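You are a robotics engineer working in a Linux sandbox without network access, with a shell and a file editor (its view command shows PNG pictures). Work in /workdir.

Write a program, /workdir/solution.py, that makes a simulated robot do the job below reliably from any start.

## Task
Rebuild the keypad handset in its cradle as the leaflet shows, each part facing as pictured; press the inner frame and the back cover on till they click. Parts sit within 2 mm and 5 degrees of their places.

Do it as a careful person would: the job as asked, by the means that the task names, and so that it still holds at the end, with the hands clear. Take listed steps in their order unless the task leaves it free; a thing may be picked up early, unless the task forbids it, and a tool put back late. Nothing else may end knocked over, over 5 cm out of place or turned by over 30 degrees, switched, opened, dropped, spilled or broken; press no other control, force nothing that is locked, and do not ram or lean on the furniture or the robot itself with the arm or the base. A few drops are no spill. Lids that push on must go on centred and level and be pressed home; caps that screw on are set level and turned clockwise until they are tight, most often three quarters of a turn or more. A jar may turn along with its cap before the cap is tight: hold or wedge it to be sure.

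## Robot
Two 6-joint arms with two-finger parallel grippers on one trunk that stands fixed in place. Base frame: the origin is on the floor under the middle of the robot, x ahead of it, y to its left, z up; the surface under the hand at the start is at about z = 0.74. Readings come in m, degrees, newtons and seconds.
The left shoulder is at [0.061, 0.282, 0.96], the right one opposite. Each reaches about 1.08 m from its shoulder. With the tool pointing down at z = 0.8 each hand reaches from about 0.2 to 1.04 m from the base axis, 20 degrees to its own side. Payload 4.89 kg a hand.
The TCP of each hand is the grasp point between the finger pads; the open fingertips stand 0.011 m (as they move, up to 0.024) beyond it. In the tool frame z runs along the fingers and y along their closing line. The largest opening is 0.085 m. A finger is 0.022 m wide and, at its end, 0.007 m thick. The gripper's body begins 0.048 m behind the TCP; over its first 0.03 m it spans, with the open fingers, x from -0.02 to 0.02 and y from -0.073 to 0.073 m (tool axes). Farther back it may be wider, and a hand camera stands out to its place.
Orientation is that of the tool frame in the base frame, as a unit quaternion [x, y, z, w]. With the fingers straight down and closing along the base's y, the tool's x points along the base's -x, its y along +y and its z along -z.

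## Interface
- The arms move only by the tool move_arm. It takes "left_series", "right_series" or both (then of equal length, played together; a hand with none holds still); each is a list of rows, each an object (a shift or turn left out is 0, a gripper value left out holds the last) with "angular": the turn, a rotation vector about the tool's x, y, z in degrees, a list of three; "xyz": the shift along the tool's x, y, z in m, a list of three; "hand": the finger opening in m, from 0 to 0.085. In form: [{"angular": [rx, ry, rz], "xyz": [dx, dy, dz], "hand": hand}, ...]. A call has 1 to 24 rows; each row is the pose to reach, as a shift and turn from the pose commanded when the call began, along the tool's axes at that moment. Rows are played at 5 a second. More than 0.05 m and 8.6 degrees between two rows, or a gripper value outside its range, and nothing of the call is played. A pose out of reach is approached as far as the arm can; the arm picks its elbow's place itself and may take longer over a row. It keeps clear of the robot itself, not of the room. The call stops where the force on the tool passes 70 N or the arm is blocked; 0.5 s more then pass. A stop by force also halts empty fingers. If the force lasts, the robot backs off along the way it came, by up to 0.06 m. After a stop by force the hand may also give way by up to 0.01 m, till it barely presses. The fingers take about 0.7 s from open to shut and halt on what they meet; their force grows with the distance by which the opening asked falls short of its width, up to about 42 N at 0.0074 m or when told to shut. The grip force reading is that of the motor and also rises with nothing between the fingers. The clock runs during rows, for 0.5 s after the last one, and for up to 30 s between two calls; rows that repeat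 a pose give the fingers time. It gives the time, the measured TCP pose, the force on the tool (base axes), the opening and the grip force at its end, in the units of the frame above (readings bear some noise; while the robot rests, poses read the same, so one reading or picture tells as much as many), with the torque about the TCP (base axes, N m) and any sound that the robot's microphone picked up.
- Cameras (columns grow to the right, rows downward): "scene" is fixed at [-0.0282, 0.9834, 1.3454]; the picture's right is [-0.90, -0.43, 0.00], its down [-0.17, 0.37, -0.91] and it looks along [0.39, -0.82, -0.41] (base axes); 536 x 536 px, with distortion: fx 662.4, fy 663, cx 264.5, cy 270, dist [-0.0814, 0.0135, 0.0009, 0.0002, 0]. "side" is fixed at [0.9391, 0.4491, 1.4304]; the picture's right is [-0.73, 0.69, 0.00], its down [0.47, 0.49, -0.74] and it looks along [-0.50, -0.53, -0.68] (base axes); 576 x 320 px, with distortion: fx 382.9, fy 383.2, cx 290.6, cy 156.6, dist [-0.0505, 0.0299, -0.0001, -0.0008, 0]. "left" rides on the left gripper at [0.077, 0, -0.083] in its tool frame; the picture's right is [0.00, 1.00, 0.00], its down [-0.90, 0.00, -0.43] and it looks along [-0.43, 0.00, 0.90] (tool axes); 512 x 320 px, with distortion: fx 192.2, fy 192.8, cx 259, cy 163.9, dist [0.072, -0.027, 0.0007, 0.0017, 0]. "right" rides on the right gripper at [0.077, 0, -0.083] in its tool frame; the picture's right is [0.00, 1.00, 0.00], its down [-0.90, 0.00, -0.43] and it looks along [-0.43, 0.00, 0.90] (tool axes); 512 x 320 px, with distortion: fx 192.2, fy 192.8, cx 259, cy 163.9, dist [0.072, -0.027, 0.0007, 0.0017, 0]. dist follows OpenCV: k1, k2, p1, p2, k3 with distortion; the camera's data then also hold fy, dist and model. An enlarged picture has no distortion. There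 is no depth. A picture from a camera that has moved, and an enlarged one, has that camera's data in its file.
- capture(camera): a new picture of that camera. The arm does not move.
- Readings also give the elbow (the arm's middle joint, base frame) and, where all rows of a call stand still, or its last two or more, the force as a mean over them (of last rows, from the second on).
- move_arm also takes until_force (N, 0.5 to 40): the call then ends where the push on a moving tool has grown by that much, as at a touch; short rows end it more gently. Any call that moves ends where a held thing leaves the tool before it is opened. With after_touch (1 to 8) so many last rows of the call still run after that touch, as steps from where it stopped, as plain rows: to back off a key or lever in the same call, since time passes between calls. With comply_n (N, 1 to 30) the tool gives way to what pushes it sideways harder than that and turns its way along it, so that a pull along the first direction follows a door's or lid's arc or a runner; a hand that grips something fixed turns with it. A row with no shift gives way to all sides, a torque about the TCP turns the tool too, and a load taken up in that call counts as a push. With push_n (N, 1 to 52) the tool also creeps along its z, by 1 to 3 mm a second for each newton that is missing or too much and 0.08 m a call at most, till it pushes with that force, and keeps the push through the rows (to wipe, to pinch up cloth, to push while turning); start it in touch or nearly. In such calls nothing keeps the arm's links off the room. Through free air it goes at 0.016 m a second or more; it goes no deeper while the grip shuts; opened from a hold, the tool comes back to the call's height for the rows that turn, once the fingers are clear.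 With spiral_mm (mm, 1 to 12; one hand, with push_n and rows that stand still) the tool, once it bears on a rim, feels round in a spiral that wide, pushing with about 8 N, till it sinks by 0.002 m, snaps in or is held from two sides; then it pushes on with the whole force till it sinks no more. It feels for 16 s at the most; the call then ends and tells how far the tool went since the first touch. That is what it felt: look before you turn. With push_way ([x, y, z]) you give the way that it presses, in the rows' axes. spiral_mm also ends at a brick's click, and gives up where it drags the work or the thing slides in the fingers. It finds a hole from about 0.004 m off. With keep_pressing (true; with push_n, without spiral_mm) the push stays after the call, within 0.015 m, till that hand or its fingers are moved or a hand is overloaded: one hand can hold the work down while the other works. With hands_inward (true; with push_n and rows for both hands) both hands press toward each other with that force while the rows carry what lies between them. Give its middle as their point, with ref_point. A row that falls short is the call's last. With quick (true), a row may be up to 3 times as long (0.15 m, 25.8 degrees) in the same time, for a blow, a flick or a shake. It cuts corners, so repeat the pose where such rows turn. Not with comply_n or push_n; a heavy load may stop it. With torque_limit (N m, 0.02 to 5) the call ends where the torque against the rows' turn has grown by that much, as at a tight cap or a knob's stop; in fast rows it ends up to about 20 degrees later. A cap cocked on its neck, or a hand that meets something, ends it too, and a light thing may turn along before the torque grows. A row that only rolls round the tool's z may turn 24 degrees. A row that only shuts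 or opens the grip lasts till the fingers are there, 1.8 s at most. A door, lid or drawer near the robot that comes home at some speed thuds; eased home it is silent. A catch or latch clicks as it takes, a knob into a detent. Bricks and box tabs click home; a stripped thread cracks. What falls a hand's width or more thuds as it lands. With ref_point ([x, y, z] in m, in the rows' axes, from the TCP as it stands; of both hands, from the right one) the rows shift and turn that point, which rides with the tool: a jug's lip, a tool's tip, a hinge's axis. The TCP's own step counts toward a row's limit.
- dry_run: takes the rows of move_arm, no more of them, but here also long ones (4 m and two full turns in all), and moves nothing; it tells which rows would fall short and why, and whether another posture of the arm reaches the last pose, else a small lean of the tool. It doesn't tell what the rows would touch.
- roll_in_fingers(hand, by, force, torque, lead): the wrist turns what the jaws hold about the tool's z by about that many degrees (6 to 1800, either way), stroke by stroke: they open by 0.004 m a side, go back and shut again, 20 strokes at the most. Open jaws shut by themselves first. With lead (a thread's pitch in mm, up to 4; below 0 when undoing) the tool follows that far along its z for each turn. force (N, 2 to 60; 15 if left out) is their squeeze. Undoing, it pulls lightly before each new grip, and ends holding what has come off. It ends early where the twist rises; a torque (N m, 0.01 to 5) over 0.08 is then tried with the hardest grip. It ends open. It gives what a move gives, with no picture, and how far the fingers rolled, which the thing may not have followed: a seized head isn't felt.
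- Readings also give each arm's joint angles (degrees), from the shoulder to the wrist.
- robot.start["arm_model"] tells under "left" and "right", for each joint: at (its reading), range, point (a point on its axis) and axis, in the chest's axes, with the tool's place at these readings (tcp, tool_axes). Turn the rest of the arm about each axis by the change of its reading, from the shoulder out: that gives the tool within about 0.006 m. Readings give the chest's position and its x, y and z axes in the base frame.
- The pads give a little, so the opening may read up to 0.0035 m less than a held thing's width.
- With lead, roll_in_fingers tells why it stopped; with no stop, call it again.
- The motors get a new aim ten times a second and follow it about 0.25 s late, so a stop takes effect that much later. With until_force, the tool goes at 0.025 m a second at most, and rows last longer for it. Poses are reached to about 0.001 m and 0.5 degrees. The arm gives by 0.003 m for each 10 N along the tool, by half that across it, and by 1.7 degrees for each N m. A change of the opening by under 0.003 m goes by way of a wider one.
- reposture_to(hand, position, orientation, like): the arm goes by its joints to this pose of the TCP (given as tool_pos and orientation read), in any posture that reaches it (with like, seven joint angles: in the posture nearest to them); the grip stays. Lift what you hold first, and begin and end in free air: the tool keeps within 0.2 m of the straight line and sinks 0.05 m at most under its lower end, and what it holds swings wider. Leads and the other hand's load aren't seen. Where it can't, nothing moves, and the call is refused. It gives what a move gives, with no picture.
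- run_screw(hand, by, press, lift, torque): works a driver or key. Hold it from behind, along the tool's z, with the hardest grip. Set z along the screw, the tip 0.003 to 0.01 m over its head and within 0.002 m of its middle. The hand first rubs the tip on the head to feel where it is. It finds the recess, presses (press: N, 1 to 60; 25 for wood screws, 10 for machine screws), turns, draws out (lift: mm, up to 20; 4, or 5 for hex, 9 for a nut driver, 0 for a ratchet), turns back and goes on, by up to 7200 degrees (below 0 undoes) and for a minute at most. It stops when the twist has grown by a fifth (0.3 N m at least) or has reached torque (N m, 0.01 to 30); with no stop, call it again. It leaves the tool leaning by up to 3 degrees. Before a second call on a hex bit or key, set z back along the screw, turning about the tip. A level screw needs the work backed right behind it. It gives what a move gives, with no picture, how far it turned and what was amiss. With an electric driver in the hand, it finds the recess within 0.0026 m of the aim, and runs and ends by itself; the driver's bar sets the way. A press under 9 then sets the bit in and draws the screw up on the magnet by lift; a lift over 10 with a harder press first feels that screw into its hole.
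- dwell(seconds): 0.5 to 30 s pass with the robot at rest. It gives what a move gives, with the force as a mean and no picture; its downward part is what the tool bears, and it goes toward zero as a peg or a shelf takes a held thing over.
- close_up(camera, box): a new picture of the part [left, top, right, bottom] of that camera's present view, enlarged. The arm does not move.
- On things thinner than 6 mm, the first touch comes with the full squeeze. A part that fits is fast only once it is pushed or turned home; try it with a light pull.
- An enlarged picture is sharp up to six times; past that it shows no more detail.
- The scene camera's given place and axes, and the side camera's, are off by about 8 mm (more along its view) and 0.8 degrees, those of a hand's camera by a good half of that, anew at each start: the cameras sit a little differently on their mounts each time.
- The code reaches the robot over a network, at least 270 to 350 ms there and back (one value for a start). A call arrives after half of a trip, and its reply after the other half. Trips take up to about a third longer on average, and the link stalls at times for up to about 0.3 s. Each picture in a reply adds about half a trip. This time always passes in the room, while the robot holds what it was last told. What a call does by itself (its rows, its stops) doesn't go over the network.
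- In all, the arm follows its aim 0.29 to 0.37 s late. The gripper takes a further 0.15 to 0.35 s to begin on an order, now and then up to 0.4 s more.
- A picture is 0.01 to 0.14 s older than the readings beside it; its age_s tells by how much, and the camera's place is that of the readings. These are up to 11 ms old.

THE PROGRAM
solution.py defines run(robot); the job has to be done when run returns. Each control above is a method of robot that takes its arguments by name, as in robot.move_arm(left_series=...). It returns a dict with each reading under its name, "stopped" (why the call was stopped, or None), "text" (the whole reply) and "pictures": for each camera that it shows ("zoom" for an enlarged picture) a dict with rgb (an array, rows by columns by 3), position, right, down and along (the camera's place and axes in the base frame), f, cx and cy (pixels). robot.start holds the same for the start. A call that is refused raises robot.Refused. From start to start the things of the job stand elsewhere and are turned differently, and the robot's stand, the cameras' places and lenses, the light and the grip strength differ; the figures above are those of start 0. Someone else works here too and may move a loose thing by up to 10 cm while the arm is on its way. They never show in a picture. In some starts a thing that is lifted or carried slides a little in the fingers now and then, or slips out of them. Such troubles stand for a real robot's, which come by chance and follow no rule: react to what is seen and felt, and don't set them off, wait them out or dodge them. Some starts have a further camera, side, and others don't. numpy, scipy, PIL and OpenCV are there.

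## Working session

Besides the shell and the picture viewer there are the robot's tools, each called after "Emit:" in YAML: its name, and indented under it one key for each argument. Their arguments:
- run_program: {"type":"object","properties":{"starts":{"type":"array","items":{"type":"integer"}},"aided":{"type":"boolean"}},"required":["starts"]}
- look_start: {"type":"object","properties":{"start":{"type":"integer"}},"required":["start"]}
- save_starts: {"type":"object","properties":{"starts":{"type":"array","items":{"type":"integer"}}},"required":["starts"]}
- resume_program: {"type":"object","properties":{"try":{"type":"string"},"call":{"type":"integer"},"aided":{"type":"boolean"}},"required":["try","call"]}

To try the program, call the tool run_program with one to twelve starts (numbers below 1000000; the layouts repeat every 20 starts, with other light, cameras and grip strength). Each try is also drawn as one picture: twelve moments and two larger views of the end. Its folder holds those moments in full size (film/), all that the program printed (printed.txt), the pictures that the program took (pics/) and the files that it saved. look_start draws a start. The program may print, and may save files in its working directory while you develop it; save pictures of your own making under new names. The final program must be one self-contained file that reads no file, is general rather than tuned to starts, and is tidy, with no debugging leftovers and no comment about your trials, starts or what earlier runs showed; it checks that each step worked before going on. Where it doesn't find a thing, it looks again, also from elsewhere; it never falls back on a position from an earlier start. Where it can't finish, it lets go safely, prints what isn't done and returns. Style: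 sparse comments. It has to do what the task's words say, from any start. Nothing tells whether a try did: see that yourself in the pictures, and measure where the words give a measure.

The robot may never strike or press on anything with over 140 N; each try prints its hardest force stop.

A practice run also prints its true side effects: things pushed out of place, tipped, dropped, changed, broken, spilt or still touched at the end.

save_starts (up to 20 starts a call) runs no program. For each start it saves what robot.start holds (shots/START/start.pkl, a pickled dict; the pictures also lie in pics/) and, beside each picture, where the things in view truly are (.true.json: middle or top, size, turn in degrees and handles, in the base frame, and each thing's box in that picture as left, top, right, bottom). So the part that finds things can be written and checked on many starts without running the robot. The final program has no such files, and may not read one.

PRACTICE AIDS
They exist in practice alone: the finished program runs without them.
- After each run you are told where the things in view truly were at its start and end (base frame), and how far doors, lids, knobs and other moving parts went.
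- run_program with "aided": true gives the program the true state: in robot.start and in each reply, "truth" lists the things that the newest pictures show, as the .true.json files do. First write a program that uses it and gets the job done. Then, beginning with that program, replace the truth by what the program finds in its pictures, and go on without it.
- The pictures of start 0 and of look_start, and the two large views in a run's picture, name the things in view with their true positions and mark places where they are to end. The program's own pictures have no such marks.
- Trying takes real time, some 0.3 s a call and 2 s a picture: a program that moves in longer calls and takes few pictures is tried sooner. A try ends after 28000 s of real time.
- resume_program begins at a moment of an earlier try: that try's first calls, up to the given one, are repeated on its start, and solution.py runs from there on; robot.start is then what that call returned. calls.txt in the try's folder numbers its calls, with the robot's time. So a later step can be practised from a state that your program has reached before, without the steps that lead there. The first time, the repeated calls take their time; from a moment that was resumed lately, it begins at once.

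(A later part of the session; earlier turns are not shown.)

Emit:
run_program:
  starts: [143,144,145,146,147,148,149,160]

```text
start 143: the program ran to its end; ended at 769 s after 456 calls; force stops 0; side effects: none; picture: runs/043_start143/film.png
truly, at the start (base frame, m): white keypad middle [0.363, 0.145, 0.756], turned -90.0 degrees; silver display middle [0.463, 0.145, 0.756], turned -90.0 degrees; small black earpiece middle [0.488, 0.215, 0.756], turned -90.0 degrees; green main board middle [0.413, 0.295, 0.756], turned -90.0 degrees; square phone camera middle [0.413, 0.215, 0.758], turned -90.0 degrees; round vibration motor middle [0.338, 0.215, 0.757], turned -90.0 degrees; gold loudspeaker middle [0.493, -0.12, 0.757], turned -90.0 degrees; orange sim card middle [0.428, -0.12, 0.755], turned -90.0 degrees; yellow battery middle [0.343, -0.12, 0.758], turned -90.0 degrees; grey inner frame middle [0.413, -0.045, 0.759], turned -90.0 degrees; blue back cover middle [0.431, -0.182, 0.755], turned 84.0 degrees; keypad phone leaflet middle [0.713, 0.087, 0.873], turned -79.0 degrees; blue front shell middle [0.413, 0.05, 0.767], turned -90.0 degrees; aluminium cradle middle [0.413, 0.05, 0.757], turned -90.0 degrees; green work board middle [0.413, 0.05, 0.747], turned -90.0 degrees
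truly, at the end (base frame, m): white keypad middle [0.387, 0.05, 0.765], turned -90.0 degrees; silver display middle [0.433, 0.05, 0.765], turned -90.0 degrees; small black earpiece middle [0.462, 0.05, 0.765], turned -90.0 degrees; green main board middle [0.413, 0.05, 0.768], turned -90.0 degrees; square phone camera middle [0.461, 0.05, 0.772], turned -91.0 degrees; round vibration motor middle [0.446, 0.049, 0.77], turned -90.0 degrees; gold loudspeaker middle [0.37, 0.05, 0.772], turned -90.0 degrees; orange sim card middle [0.409, 0.05, 0.77], turned -91.0 degrees; yellow battery middle [0.409, 0.05, 0.774], turned -90.0 degrees; grey inner frame middle [0.413, 0.05, 0.772], turned -90.0 degrees; blue back cover middle [0.413, 0.05, 0.771], turned -90.0 degrees
earpiece: fitted
display: fitted
keypad: fitted
main board: fitted
vibration motor: fitted
camera: fitted
inner frame: fitted with a click
loudspeaker: fitted
SIM card: fitted
battery: fitted
back cover: fitted with a click

start 144: the program ran to its end; ended at 866 s after 487 calls; force stops 0; side effects: none; picture: runs/043_start144/film.png
truly, at the start (base frame, m): white keypad middle [0.413, 0.145, 0.756], turned -90.0 degrees; silver display middle [0.513, 0.145, 0.756], turned -90.0 degrees; small black earpiece middle [0.538, 0.215, 0.756], turned -90.0 degrees; green main board middle [0.463, 0.295, 0.756], turned -90.0 degrees; square phone camera middle [0.463, 0.215, 0.758], turned -90.0 degrees; round vibration motor middle [0.388, 0.215, 0.757], turned -90.0 degrees; gold loudspeaker middle [0.543, -0.12, 0.757], turned -90.0 degrees; orange sim card middle [0.478, -0.12, 0.755], turned -90.0 degrees; yellow battery middle [0.393, -0.12, 0.758], turned -90.0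 degrees; grey inner frame middle [0.463, -0.045, 0.759], turned -90.0 degrees; blue back cover middle [0.51, -0.283, 0.753], turned 69.0 degrees; keypad phone leaflet middle [0.733, 0.128, 0.873], turned -88.0 degrees; blue front shell middle [0.463, 0.05, 0.767], turned -90.0 degrees; aluminium cradle middle [0.463, 0.05, 0.757], turned -90.0 degrees; green work board middle [0.463, 0.05, 0.747], turned -90.0 degrees
truly, at the end (base frame, m): white keypad middle [0.438, 0.05, 0.765], turned -91.0 degrees; silver display middle [0.483, 0.05, 0.765], turned -90.0 degrees; small black earpiece middle [0.512, 0.051, 0.765], turned -91.0 degrees; green main board middle [0.464, 0.05, 0.768], turned -90.0 degrees; square phone camera middle [0.511, 0.05, 0.772], turned -90.0 degrees; round vibration motor middle [0.497, 0.05, 0.77], turned -91.0 degrees; gold loudspeaker middle [0.421, 0.05, 0.772], turned -90.0 degrees; orange sim card middle [0.459, 0.05, 0.77], turned -90.0 degrees; yellow battery middle [0.459, 0.05, 0.774], turned -90.0 degrees; grey inner frame middle [0.464, 0.05, 0.772], turned -90.0 degrees; blue back cover middle [0.464, 0.05, 0.771], turned -90.0 degrees; keypad phone leaflet middle [0.733, 0.128, 0.873], turned -88.0 degrees
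earpiece: fitted
display: fitted
keypad: fitted
main board: fitted
vibration motor: fitted
camera: fitted
inner frame: fitted with a click
loudspeaker: fitted
SIM card: fitted
battery: fitted
back cover: fitted with a click

start 145: the program ran to its end; ended at 748 s after 437 calls; force stops 0; side effects: none; picture: runs/043_start145/film.png
truly, at the start (base frame, m): white keypad middle [0.413, 0.045, 0.756], turned -90.0 degrees; silver display middle [0.513, 0.045, 0.756], turned -90.0 degrees; small black earpiece middle [0.538, 0.115, 0.756], turned -90.0 degrees; green main board middle [0.463, 0.195, 0.756], turned -90.0 degrees; square phone camera middle [0.463, 0.115, 0.758], turned -90.0 degrees; round vibration motor middle [0.388, 0.115, 0.757], turned -90.0 degrees; gold loudspeaker middle [0.543, -0.22, 0.757], turned -90.0 degrees; orange sim card middle [0.478, -0.22, 0.755], turned -90.0 degrees; yellow battery middle [0.393, -0.22, 0.758], turned -90.0 degrees; grey inner frame middle [0.463, -0.145, 0.759], turned -90.0 degrees; blue back cover middle [0.568, -0.333, 0.755], turned 0.0 degrees; keypad phone leaflet middle [0.758, -0.029, 0.873], turned -94.0 degrees; blue front shell middle [0.463, -0.05, 0.767], turned -90.0 degrees; yellow spares carton middle [0.967, -0.522, 0.815], turned -86.0 degrees; aluminium cradle middle [0.463, -0.05, 0.757], turned -90.0 degrees; green work board middle [0.463, -0.05, 0.747], turned -90.0 degrees
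truly, at the end (base frame, m): white keypad middle [0.437, -0.05, 0.765], turned -90.0 degrees; silver display middle [0.483, -0.05, 0.765], turned -90.0 degrees; small black earpiece middle [0.512, -0.05, 0.765], turned -89.0 degrees; green main board middle [0.463, -0.05, 0.768], turned -90.0 degrees; square phone camera middle [0.51, -0.05, 0.772], turned -90.0 degrees; round vibration motor middle [0.496, -0.05, 0.77], turned -90.0 degrees; gold loudspeaker middle [0.421, -0.05, 0.772], turned -89.0 degrees; orange sim card middle [0.459, -0.05, 0.77], turned -90.0 degrees; yellow battery middle [0.459, -0.05, 0.774], turned -90.0 degrees; grey inner frame middle [0.464, -0.05, 0.772], turned -90.0 degrees; blue back cover middle [0.464, -0.05, 0.771], turned -90.0 degrees
earpiece: fitted
display: fitted
keypad: fitted
main board: fitted
vibration motor: fitted
camera: fitted
inner frame: fitted with a click
loudspeaker: fitted
SIM card: fitted
battery: fitted
back cover: fitted with a click

start 146: the program ran to its end; ended at 770 s after 446 calls; force stops 0; side effects: none; picture: runs/043_start146/film.png
truly, at the start (base frame, m): white keypad middle [0.563, 0.145, 0.756], turned -90.0 degrees; silver display middle [0.663, 0.145, 0.756], turned -90.0 degrees; small black earpiece middle [0.688, 0.215, 0.756], turned -90.0 degrees; green main board middle [0.613, 0.295, 0.756], turned -90.0 degrees; square phone camera middle [0.613, 0.215, 0.758], turned -90.0 degrees; round vibration motor middle [0.538, 0.215, 0.757], turned -90.0 degrees; gold loudspeaker middle [0.693, -0.12, 0.757], turned -90.0 degrees; orange sim card middle [0.628, -0.12, 0.755], turned -90.0 degrees; yellow battery middle [0.543, -0.12, 0.758], turned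 -90.0 degrees; grey inner frame middle [0.613, -0.045, 0.759], turned -90.0 degrees; blue back cover middle [0.632, -0.281, 0.754], turned -125.0 degrees; blue front shell middle [0.613, 0.05, 0.767], turned -90.0 degrees; aluminium cradle middle [0.613, 0.05, 0.757], turned -90.0 degrees; green work board middle [0.613, 0.05, 0.747], turned -90.0 degrees; keypad phone leaflet middle [0.875, 0.06, 0.873], turned -88.0 degrees
truly, at the end (base frame, m): white keypad middle [0.587, 0.05, 0.765], turned -90.0 degrees; silver display middle [0.633, 0.05, 0.765], turned -90.0 degrees; small black earpiece middle [0.661, 0.05, 0.765], turned -90.0 degrees; green main board middle [0.613, 0.05, 0.768], turned -90.0 degrees; square phone camera middle [0.661, 0.05, 0.772], turned -90.0 degrees; round vibration motor middle [0.646, 0.051, 0.77], turned -89.0 degrees; gold loudspeaker middle [0.571, 0.05, 0.772], turned -90.0 degrees; orange sim card middle [0.609, 0.05, 0.77], turned -91.0 degrees; yellow battery middle [0.609, 0.05, 0.774], turned -90.0 degrees; grey inner frame middle [0.614, 0.051, 0.772], turned -90.0 degrees; blue back cover middle [0.614, 0.051, 0.771], turned -90.0 degrees
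earpiece: fitted
display: fitted
keypad: fitted
main board: fitted
vibration motor: fitted
camera: fitted
inner frame: fitted with a click
loudspeaker: fitted
SIM card: fitted
battery: fitted
back cover: fitted with a click

start 147: the program ran to its end; ended at 762 s after 447 calls; force stops 0; side effects: none; picture: runs/043_start147/film.png
truly, at the start (base frame, m): white keypad middle [0.363, 0.145, 0.756], turned -90.0 degrees; silver display middle [0.463, 0.145, 0.756], turned -90.0 degrees; small black earpiece middle [0.488, 0.215, 0.756], turned -90.0 degrees; green main board middle [0.413, 0.295, 0.756], turned -90.0 degrees; square phone camera middle [0.413, 0.215, 0.758], turned -90.0 degrees; round vibration motor middle [0.338, 0.215, 0.757], turned -90.0 degrees; gold loudspeaker middle [0.493, -0.12, 0.757], turned -90.0 degrees; orange sim card middle [0.428, -0.12, 0.755], turned -90.0 degrees; yellow battery middle [0.343, -0.12, 0.758], turned -90.0 degrees; grey inner frame middle [0.413, -0.045, 0.759], turned -90.0 degrees; blue back cover middle [0.369, -0.265, 0.755], turned -170.0 degrees; keypad phone leaflet middle [0.703, 0.076, 0.873], turned -91.0 degrees; yellow spares carton middle [0.917, -0.422, 0.815], turned -86.0 degrees; blue front shell middle [0.413, 0.05, 0.767], turned -90.0 degrees; aluminium cradle middle [0.413, 0.05, 0.757], turned -90.0 degrees; white spares carton middle [0.92, -0.415, 0.785], turned -93.0 degrees
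truly, at the end (base frame, m): white keypad middle [0.387, 0.051, 0.765], turned -90.0 degrees; silver display middle [0.433, 0.05, 0.765], turned -90.0 degrees; small black earpiece middle [0.462, 0.051, 0.765], turned -90.0 degrees; green main board middle [0.414, 0.05, 0.768], turned -90.0 degrees; square phone camera middle [0.461, 0.05, 0.772], turned -89.0 degrees; round vibration motor middle [0.447, 0.05, 0.77], turned -88.0 degrees; gold loudspeaker middle [0.371, 0.05, 0.772], turned -90.0 degrees; orange sim card middle [0.409, 0.05, 0.77], turned -91.0 degrees; yellow battery middle [0.409, 0.05, 0.774], turned -90.0 degrees; grey inner frame middle [0.414, 0.05, 0.772], turned -90.0 degrees; blue back cover middle [0.414, 0.05, 0.771], turned -90.0 degrees
earpiece: fitted
display: fitted
keypad: fitted
main board: fitted
vibration motor: fitted
camera: fitted
inner frame: fitted with a click
loudspeaker: fitted
SIM card: fitted
battery: fitted
back cover: fitted with a click

start 148: the program ran to its end; ended at 778 s after 455 calls; force stops 0; side effects: none; picture: runs/043_start148/film.png
truly, at the start (base frame, m): white keypad middle [0.463, 0.145, 0.756], turned -90.0 degrees; silver display middle [0.563, 0.145, 0.756], turned -90.0 degrees; small black earpiece middle [0.588, 0.215, 0.756], turned -90.0 degrees; green main board middle [0.513, 0.295, 0.756], turned -90.0 degrees; square phone camera middle [0.513, 0.215, 0.758], turned -90.0 degrees; round vibration motor middle [0.438, 0.215, 0.757], turned -90.0 degrees; gold loudspeaker middle [0.593, -0.12, 0.757], turned -90.0 degrees; orange sim card middle [0.528, -0.12, 0.755], turned -90.0 degrees; yellow battery middle [0.443, -0.12, 0.758], turned -90.0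 degrees; grey inner frame middle [0.513, -0.045, 0.759], turned -90.0 degrees; blue back cover middle [0.471, -0.262, 0.755], turned 38.0 degrees; blue front shell middle [0.513, 0.05, 0.767], turned -90.0 degrees; aluminium cradle middle [0.513, 0.05, 0.757], turned -90.0 degrees; keypad phone leaflet middle [0.784, 0.011, 0.873], turned -90.0 degrees; green work board middle [0.513, 0.05, 0.747], turned -90.0 degrees
truly, at the end (base frame, m): white keypad middle [0.487, 0.05, 0.765], turned -90.0 degrees; silver display middle [0.533, 0.05, 0.765], turned -90.0 degrees; small black earpiece middle [0.562, 0.05, 0.765], turned -89.0 degrees; green main board middle [0.514, 0.05, 0.768], turned -90.0 degrees; square phone camera middle [0.561, 0.05, 0.772], turned -91.0 degrees; gold loudspeaker middle [0.47, 0.051, 0.772], turned -90.0 degrees; orange sim card middle [0.509, 0.05, 0.77], turned -90.0 degrees; yellow battery middle [0.509, 0.05, 0.774], turned -89.0 degrees; grey inner frame middle [0.514, 0.05, 0.772], turned -90.0 degrees; blue back cover middle [0.514, 0.05, 0.771], turned -90.0 degrees
earpiece: fitted
display: fitted
keypad: fitted
main board: fitted
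vibration motor: fitted
camera: fitted
inner frame: fitted with a click
loudspeaker: fitted
SIM card: fitted
battery: fitted
back cover: fitted with a click

start 149: the program ran to its end; ended at 777 s after 447 calls; force stops 0; side effects: none; picture: runs/043_start149/film.png
truly, at the start (base frame, m): white keypad middle [0.463, 0.095, 0.756], turned -90.0 degrees; silver display middle [0.563, 0.095, 0.756], turned -90.0 degrees; small black earpiece middle [0.588, 0.165, 0.756], turned -90.0 degrees; green main board middle [0.513, 0.245, 0.756], turned -90.0 degrees; square phone camera middle [0.513, 0.165, 0.758], turned -90.0 degrees; round vibration motor middle [0.438, 0.165, 0.757], turned -90.0 degrees; gold loudspeaker middle [0.593, -0.17, 0.757], turned -90.0 degrees; orange sim card middle [0.528, -0.17, 0.755], turned -90.0 degrees; yellow battery middle [0.443, -0.17, 0.758], turned -90.0 degrees; grey inner frame middle [0.513, -0.095, 0.759], turned -90.0 degrees; blue back cover middle [0.479, -0.284, 0.755], turned -14.0 degrees; keypad phone leaflet middle [0.809, 0.004, 0.873], turned -87.0 degrees; blue front shell middle [0.513, 0.0, 0.767], turned -90.0 degrees; aluminium cradle middle [0.513, 0.0, 0.757], turned -90.0 degrees; green work board middle [0.513, 0.0, 0.747], turned -90.0 degrees
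truly, at the end (base frame, m): white keypad middle [0.488, 0.0, 0.765], turned -90.0 degrees; silver display middle [0.533, 0.0, 0.765], turned -90.0 degrees; small black earpiece middle [0.562, 0.001, 0.765], turned -90.0 degrees; green main board middle [0.514, 0.0, 0.768], turned -90.0 degrees; square phone camera middle [0.561, 0.0, 0.772], turned -90.0 degrees; gold loudspeaker middle [0.471, 0.0, 0.772], turned -89.0 degrees; orange sim card middle [0.51, 0.0, 0.77], turned -89.0 degrees; yellow battery middle [0.509, 0.0, 0.774], turned -90.0 degrees; grey inner frame middle [0.514, 0.0, 0.772], turned -90.0 degrees; blue back cover middle [0.514, 0.0, 0.771], turned -90.0 degrees
earpiece: fitted
display: fitted
keypad: fitted
main board: fitted
vibration motor: fitted
camera: fitted
inner frame: fitted with a click
loudspeaker: fitted
SIM card: fitted
battery: fitted
back cover: fitted with a click

start 160: the program ran to its end; ended at 738 s after 436 calls; force stops 0; side effects: none; picture: runs/043_start160/film.png
truly, at the start (base frame, m): white keypad middle [0.463, 0.145, 0.756], turned -90.0 degrees; silver display middle [0.563, 0.145, 0.756], turned -90.0 degrees; small black earpiece middle [0.588, 0.215, 0.756], turned -90.0 degrees; green main board middle [0.513, 0.295, 0.756], turned -90.0 degrees; square phone camera middle [0.513, 0.215, 0.758], turned -90.0 degrees; round vibration motor middle [0.438, 0.215, 0.757], turned -90.0 degrees; gold loudspeaker middle [0.593, -0.12, 0.757], turned -90.0 degrees; orange sim card middle [0.528, -0.12, 0.755], turned -90.0 degrees; yellow battery middle [0.443, -0.12, 0.758], turned -90.0 degrees; grey inner frame middle [0.513, -0.045, 0.759], turned -90.0 degrees; blue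 back cover middle [0.537, -0.291, 0.753], turned -26.0 degrees; blue front shell middle [0.513, 0.05, 0.767], turned -90.0 degrees; aluminium cradle middle [0.513, 0.05, 0.757], turned -90.0 degrees; green work board middle [0.513, 0.05, 0.747], turned -90.0 degrees; keypad phone leaflet middle [0.803, -0.01, 0.873], turned -85.0 degrees
truly, at the end (base frame, m): white keypad middle [0.488, 0.05, 0.765], turned -91.0 degrees; silver display middle [0.533, 0.051, 0.765], turned -90.0 degrees; small black earpiece middle [0.562, 0.051, 0.765], turned -90.0 degrees; green main board middle [0.514, 0.05, 0.768], turned -90.0 degrees; square phone camera middle [0.562, 0.05, 0.772], turned -89.0 degrees; round vibration motor middle [0.547, 0.05, 0.77], turned -90.0 degrees; gold loudspeaker middle [0.471, 0.05, 0.772], turned -90.0 degrees; orange sim card middle [0.509, 0.05, 0.77], turned -92.0 degrees; yellow battery middle [0.51, 0.05, 0.774], turned -90.0 degrees; grey inner frame middle [0.514, 0.05, 0.772], turned -90.0 degrees; blue back cover middle [0.514, 0.05, 0.771], turned -90.0 degrees
earpiece: fitted
display: fitted
keypad: fitted
main board: fitted
vibration motor: fitted
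camera: fitted
inner frame: fitted with a click
loudspeaker: fitted
SIM card: fitted
battery: fitted
back cover: fitted with a click
```

```bash
cd /workdir && md5sum solution.py runs/04[23]_*/solution.py | cut -d' ' -f1 | uniq -c; cat > /tmp/last.py <<'E'
import glob,cv2,numpy as np
tiles=[]
for run in sorted(glob.glob('/workdir/runs/04[23]_start*')):
    best=None
    for f in sorted(glob.glob(run+'/pics/*zoom*.png'))[-32:]:
        im=cv2.imread(f); b,g,r=[im[...,k].astype(float) for k in range(3)]
        yellow=((r>1.9*b)&(g>1.5*b)&(r>0.95*g)&(r>90))[110:230,200:310].mean()
        grey=((abs(r-g)<0.2*g)&(abs(b-g)<0.25*g))[40:280,130:380].mean()
        if 0.25<yellow<0.75 and grey>0.2: best=im
    t=cv2.resize(best[::-1,::-1][:,96:416],(300,300)) if best is not None else np.zeros((300,300,3),np.uint8)
    cv2.putText(t,run[-3:],(4,20),0,0.7,(255,255,255),2); tiles.append(t)
cv2.imwrite('/tmp/m.png',np.vstack([np.hstack(tiles[i:i+5]) for i in range(0,20,5)]))
E
ls runs/042_start138/pics | tail -4; python3 /tmp/last.py
```

```text
     21 de702d79109a3b6bdbf6a1868bbcee59
492_zoom.json
492_zoom.png
494_zoom.json
494_zoom.png
```

View /tmp/m.png

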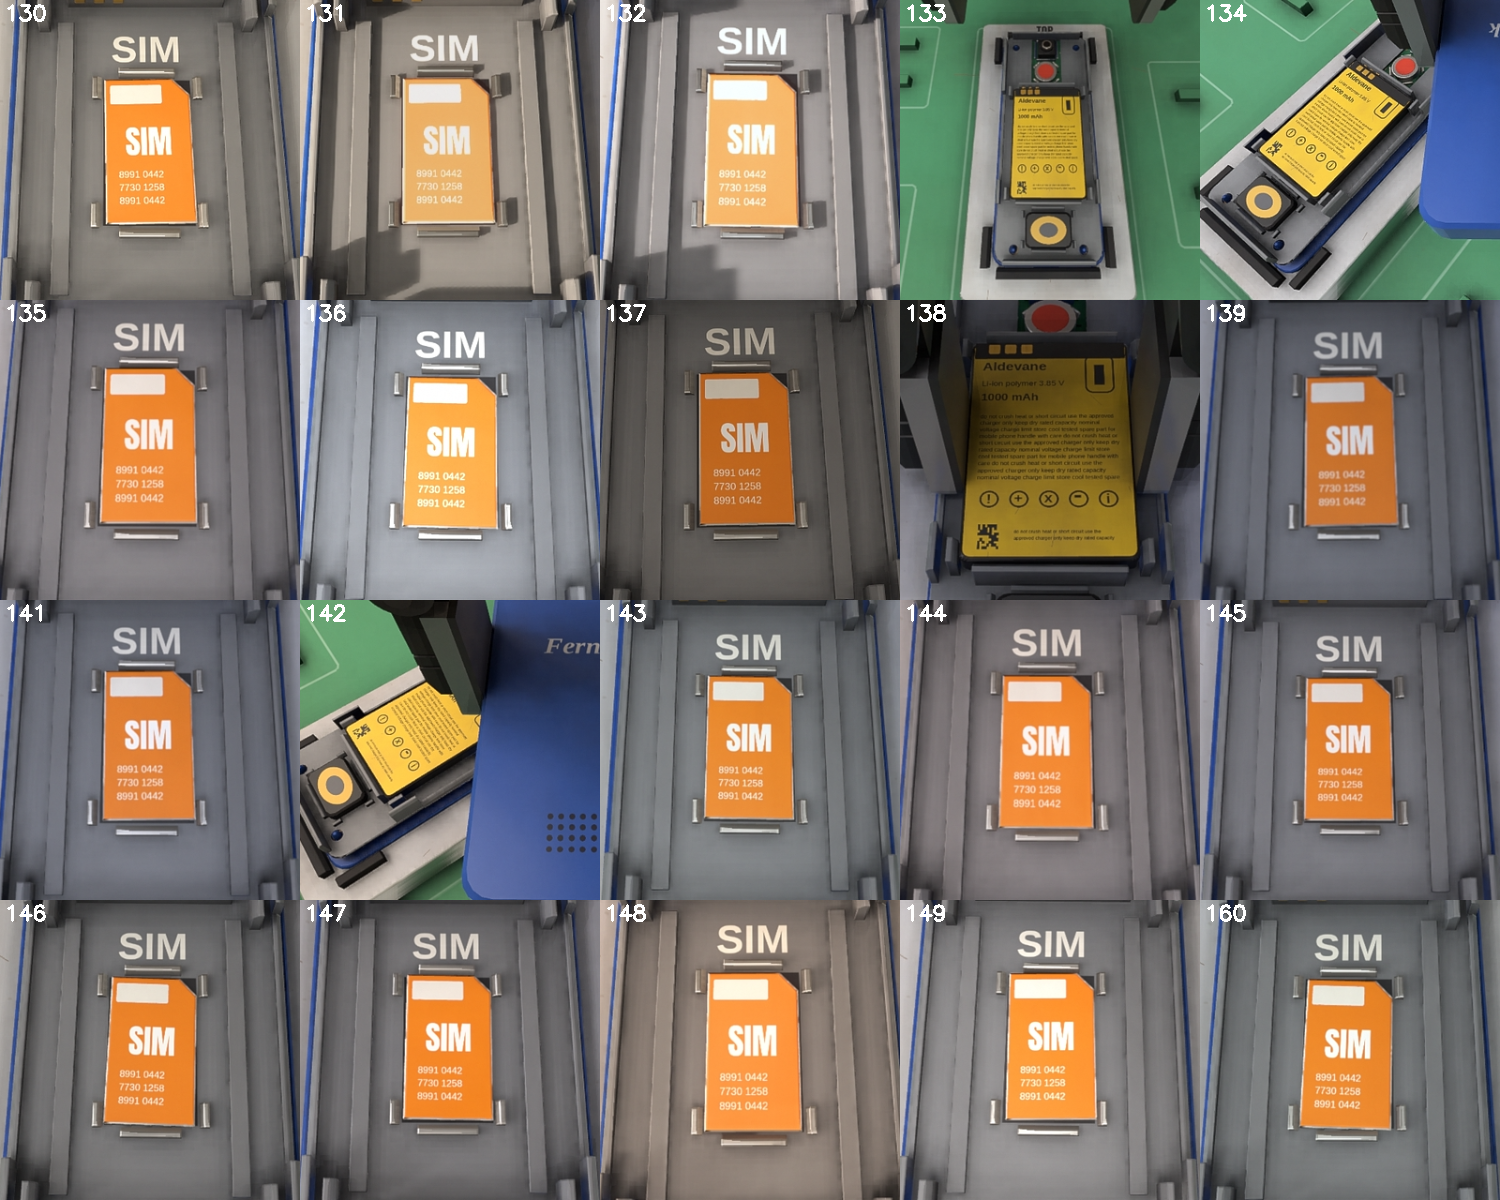

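```bash
cd /workdir && cat > /tmp/last.py <<'E'
import glob,cv2,json,numpy as np
tiles=[]
for run in sorted(glob.glob('/workdir/runs/04[23]_start*')):
    best=None
    for f in sorted(glob.glob(run+'/pics/*zoom*.png'))[-26:]:
        im=cv2.imread(f); b,g,r=[im[...,k].astype(float) for k in range(3)]
        yellow=((r>1.6*b)&(g>1.4*b)&(r>0.95*g)&(r>80))
        green=((g>1.15*r)&(g>1.1*b))
        red=((r>1.7*g)&(r>1.7*b))[:,226:286].sum()
        if yellow[130:200,236:276].mean()>0.4 and green[:,:100].mean()>0.5 and green[:,-100:].mean()>0.5 and red>100 and 0.02<yellow.mean()<0.08: best=im
    t=cv2.resize(best[::-1,::-1][:,176:336],(200,400)) if best is not None else np.zeros((400,200,3),np.uint8)
    cv2.putText(t,run[-3:],(4,20),0,0.6,(255,255,255),2); tiles.append(t)
cv2.imwrite('/tmp/m.png',np.vstack([np.hstack(tiles[i:i+10]) for i in range(0,20,10)]))
E
python3 /tmp/last.py
```

```text
(no output)
```

View /tmp/m.png

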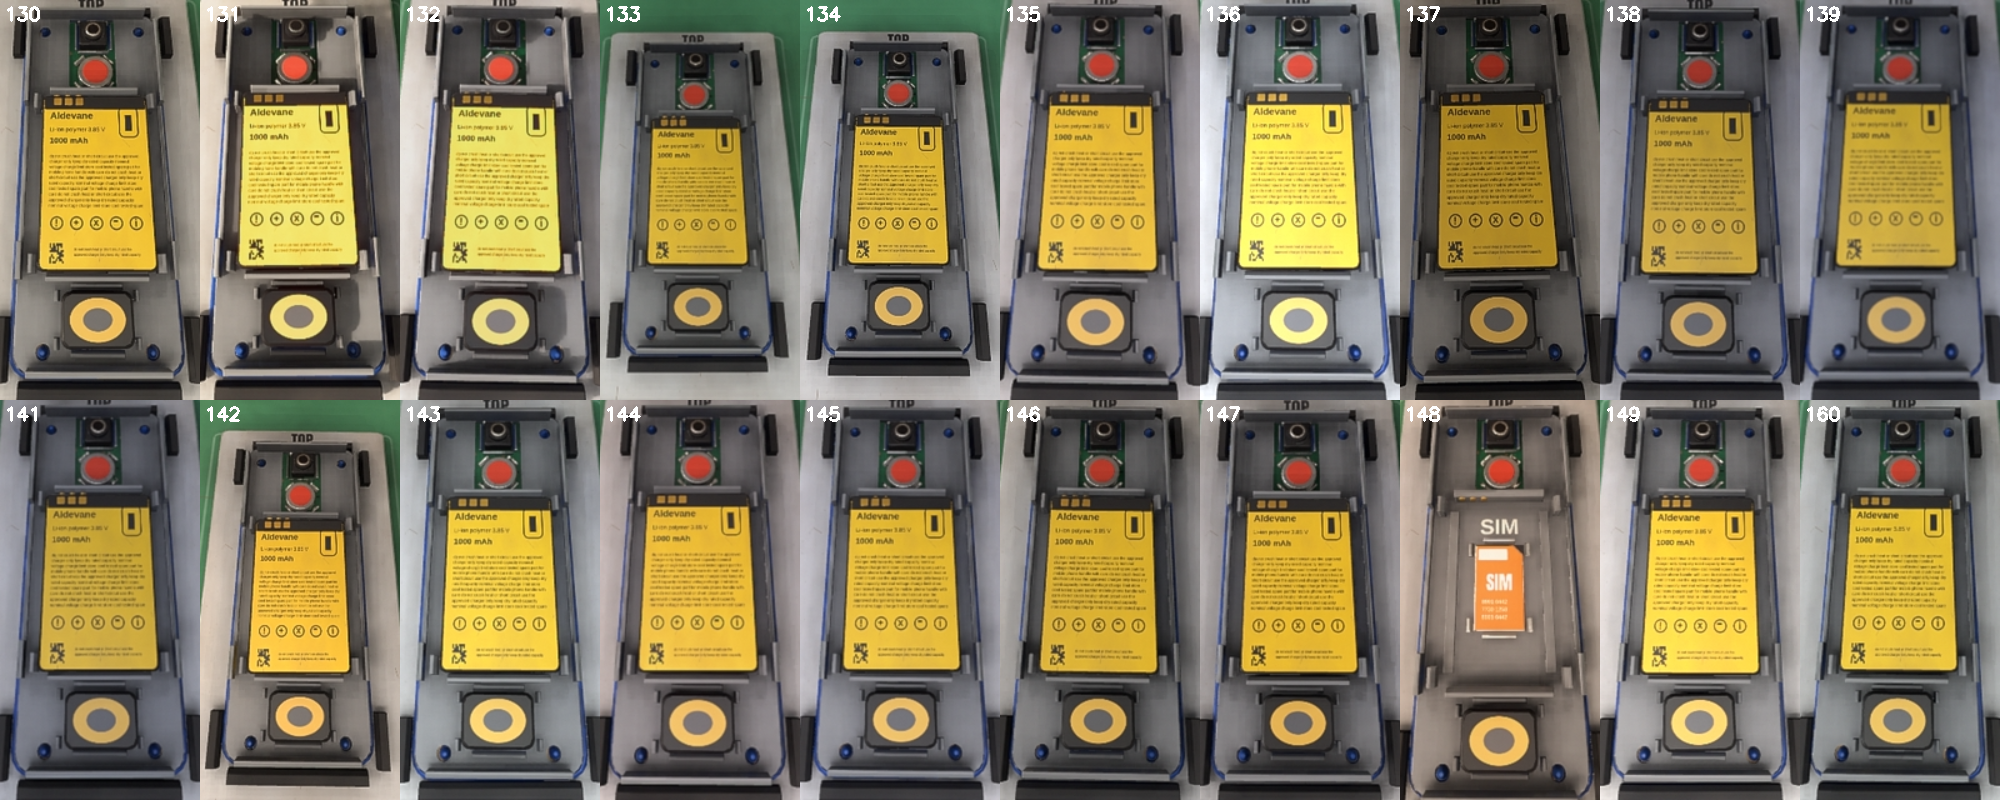

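```bash
cd /workdir && python3 - <<'E'
import glob,cv2,numpy as np
fs=sorted(glob.glob('runs/042_start138/pics/*zoom*.png'))[36:46]
t=[cv2.resize(cv2.imread(f)[::-1,::-1],(384,240)) for f in fs]
cv2.imwrite('/tmp/m.png',np.vstack([np.hstack(t[:5]),np.hstack(t[5:])]))
E
md5sum solution.py
```

```text
de702d79109a3b6bdbf6a1868bbcee59  solution.py
```

View /tmp/m.png

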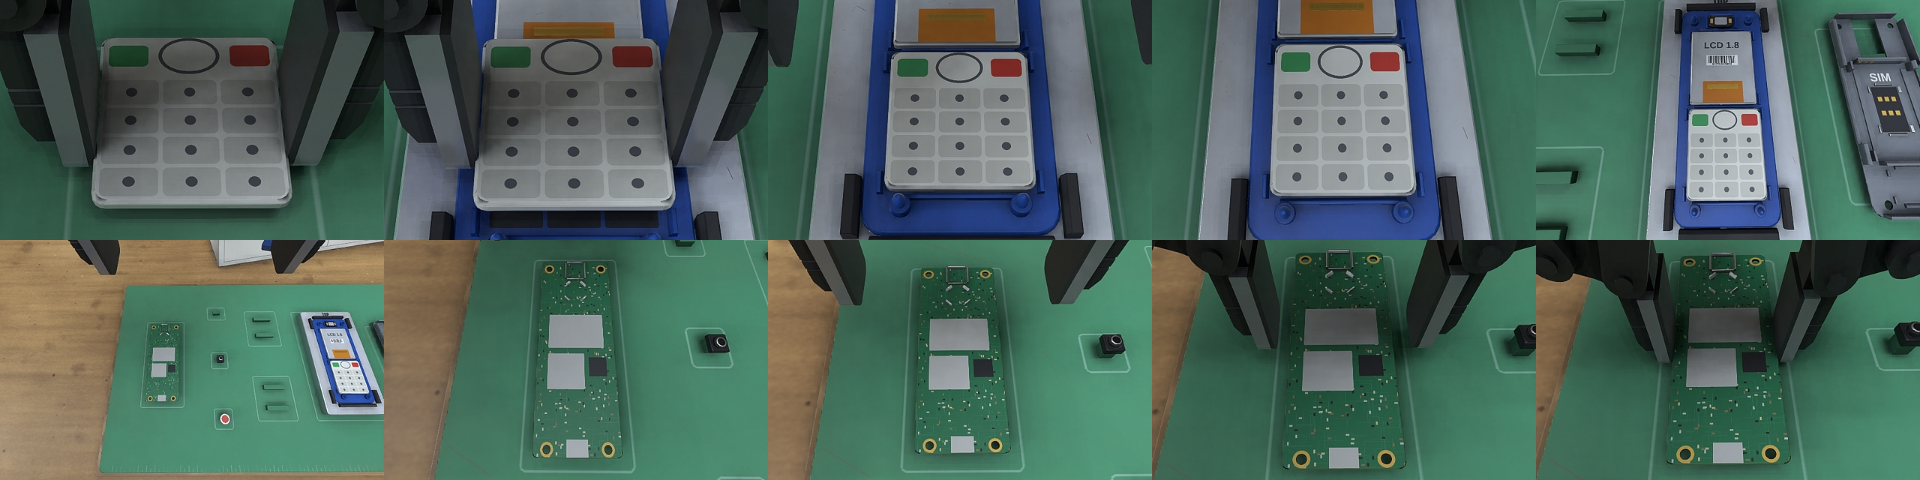

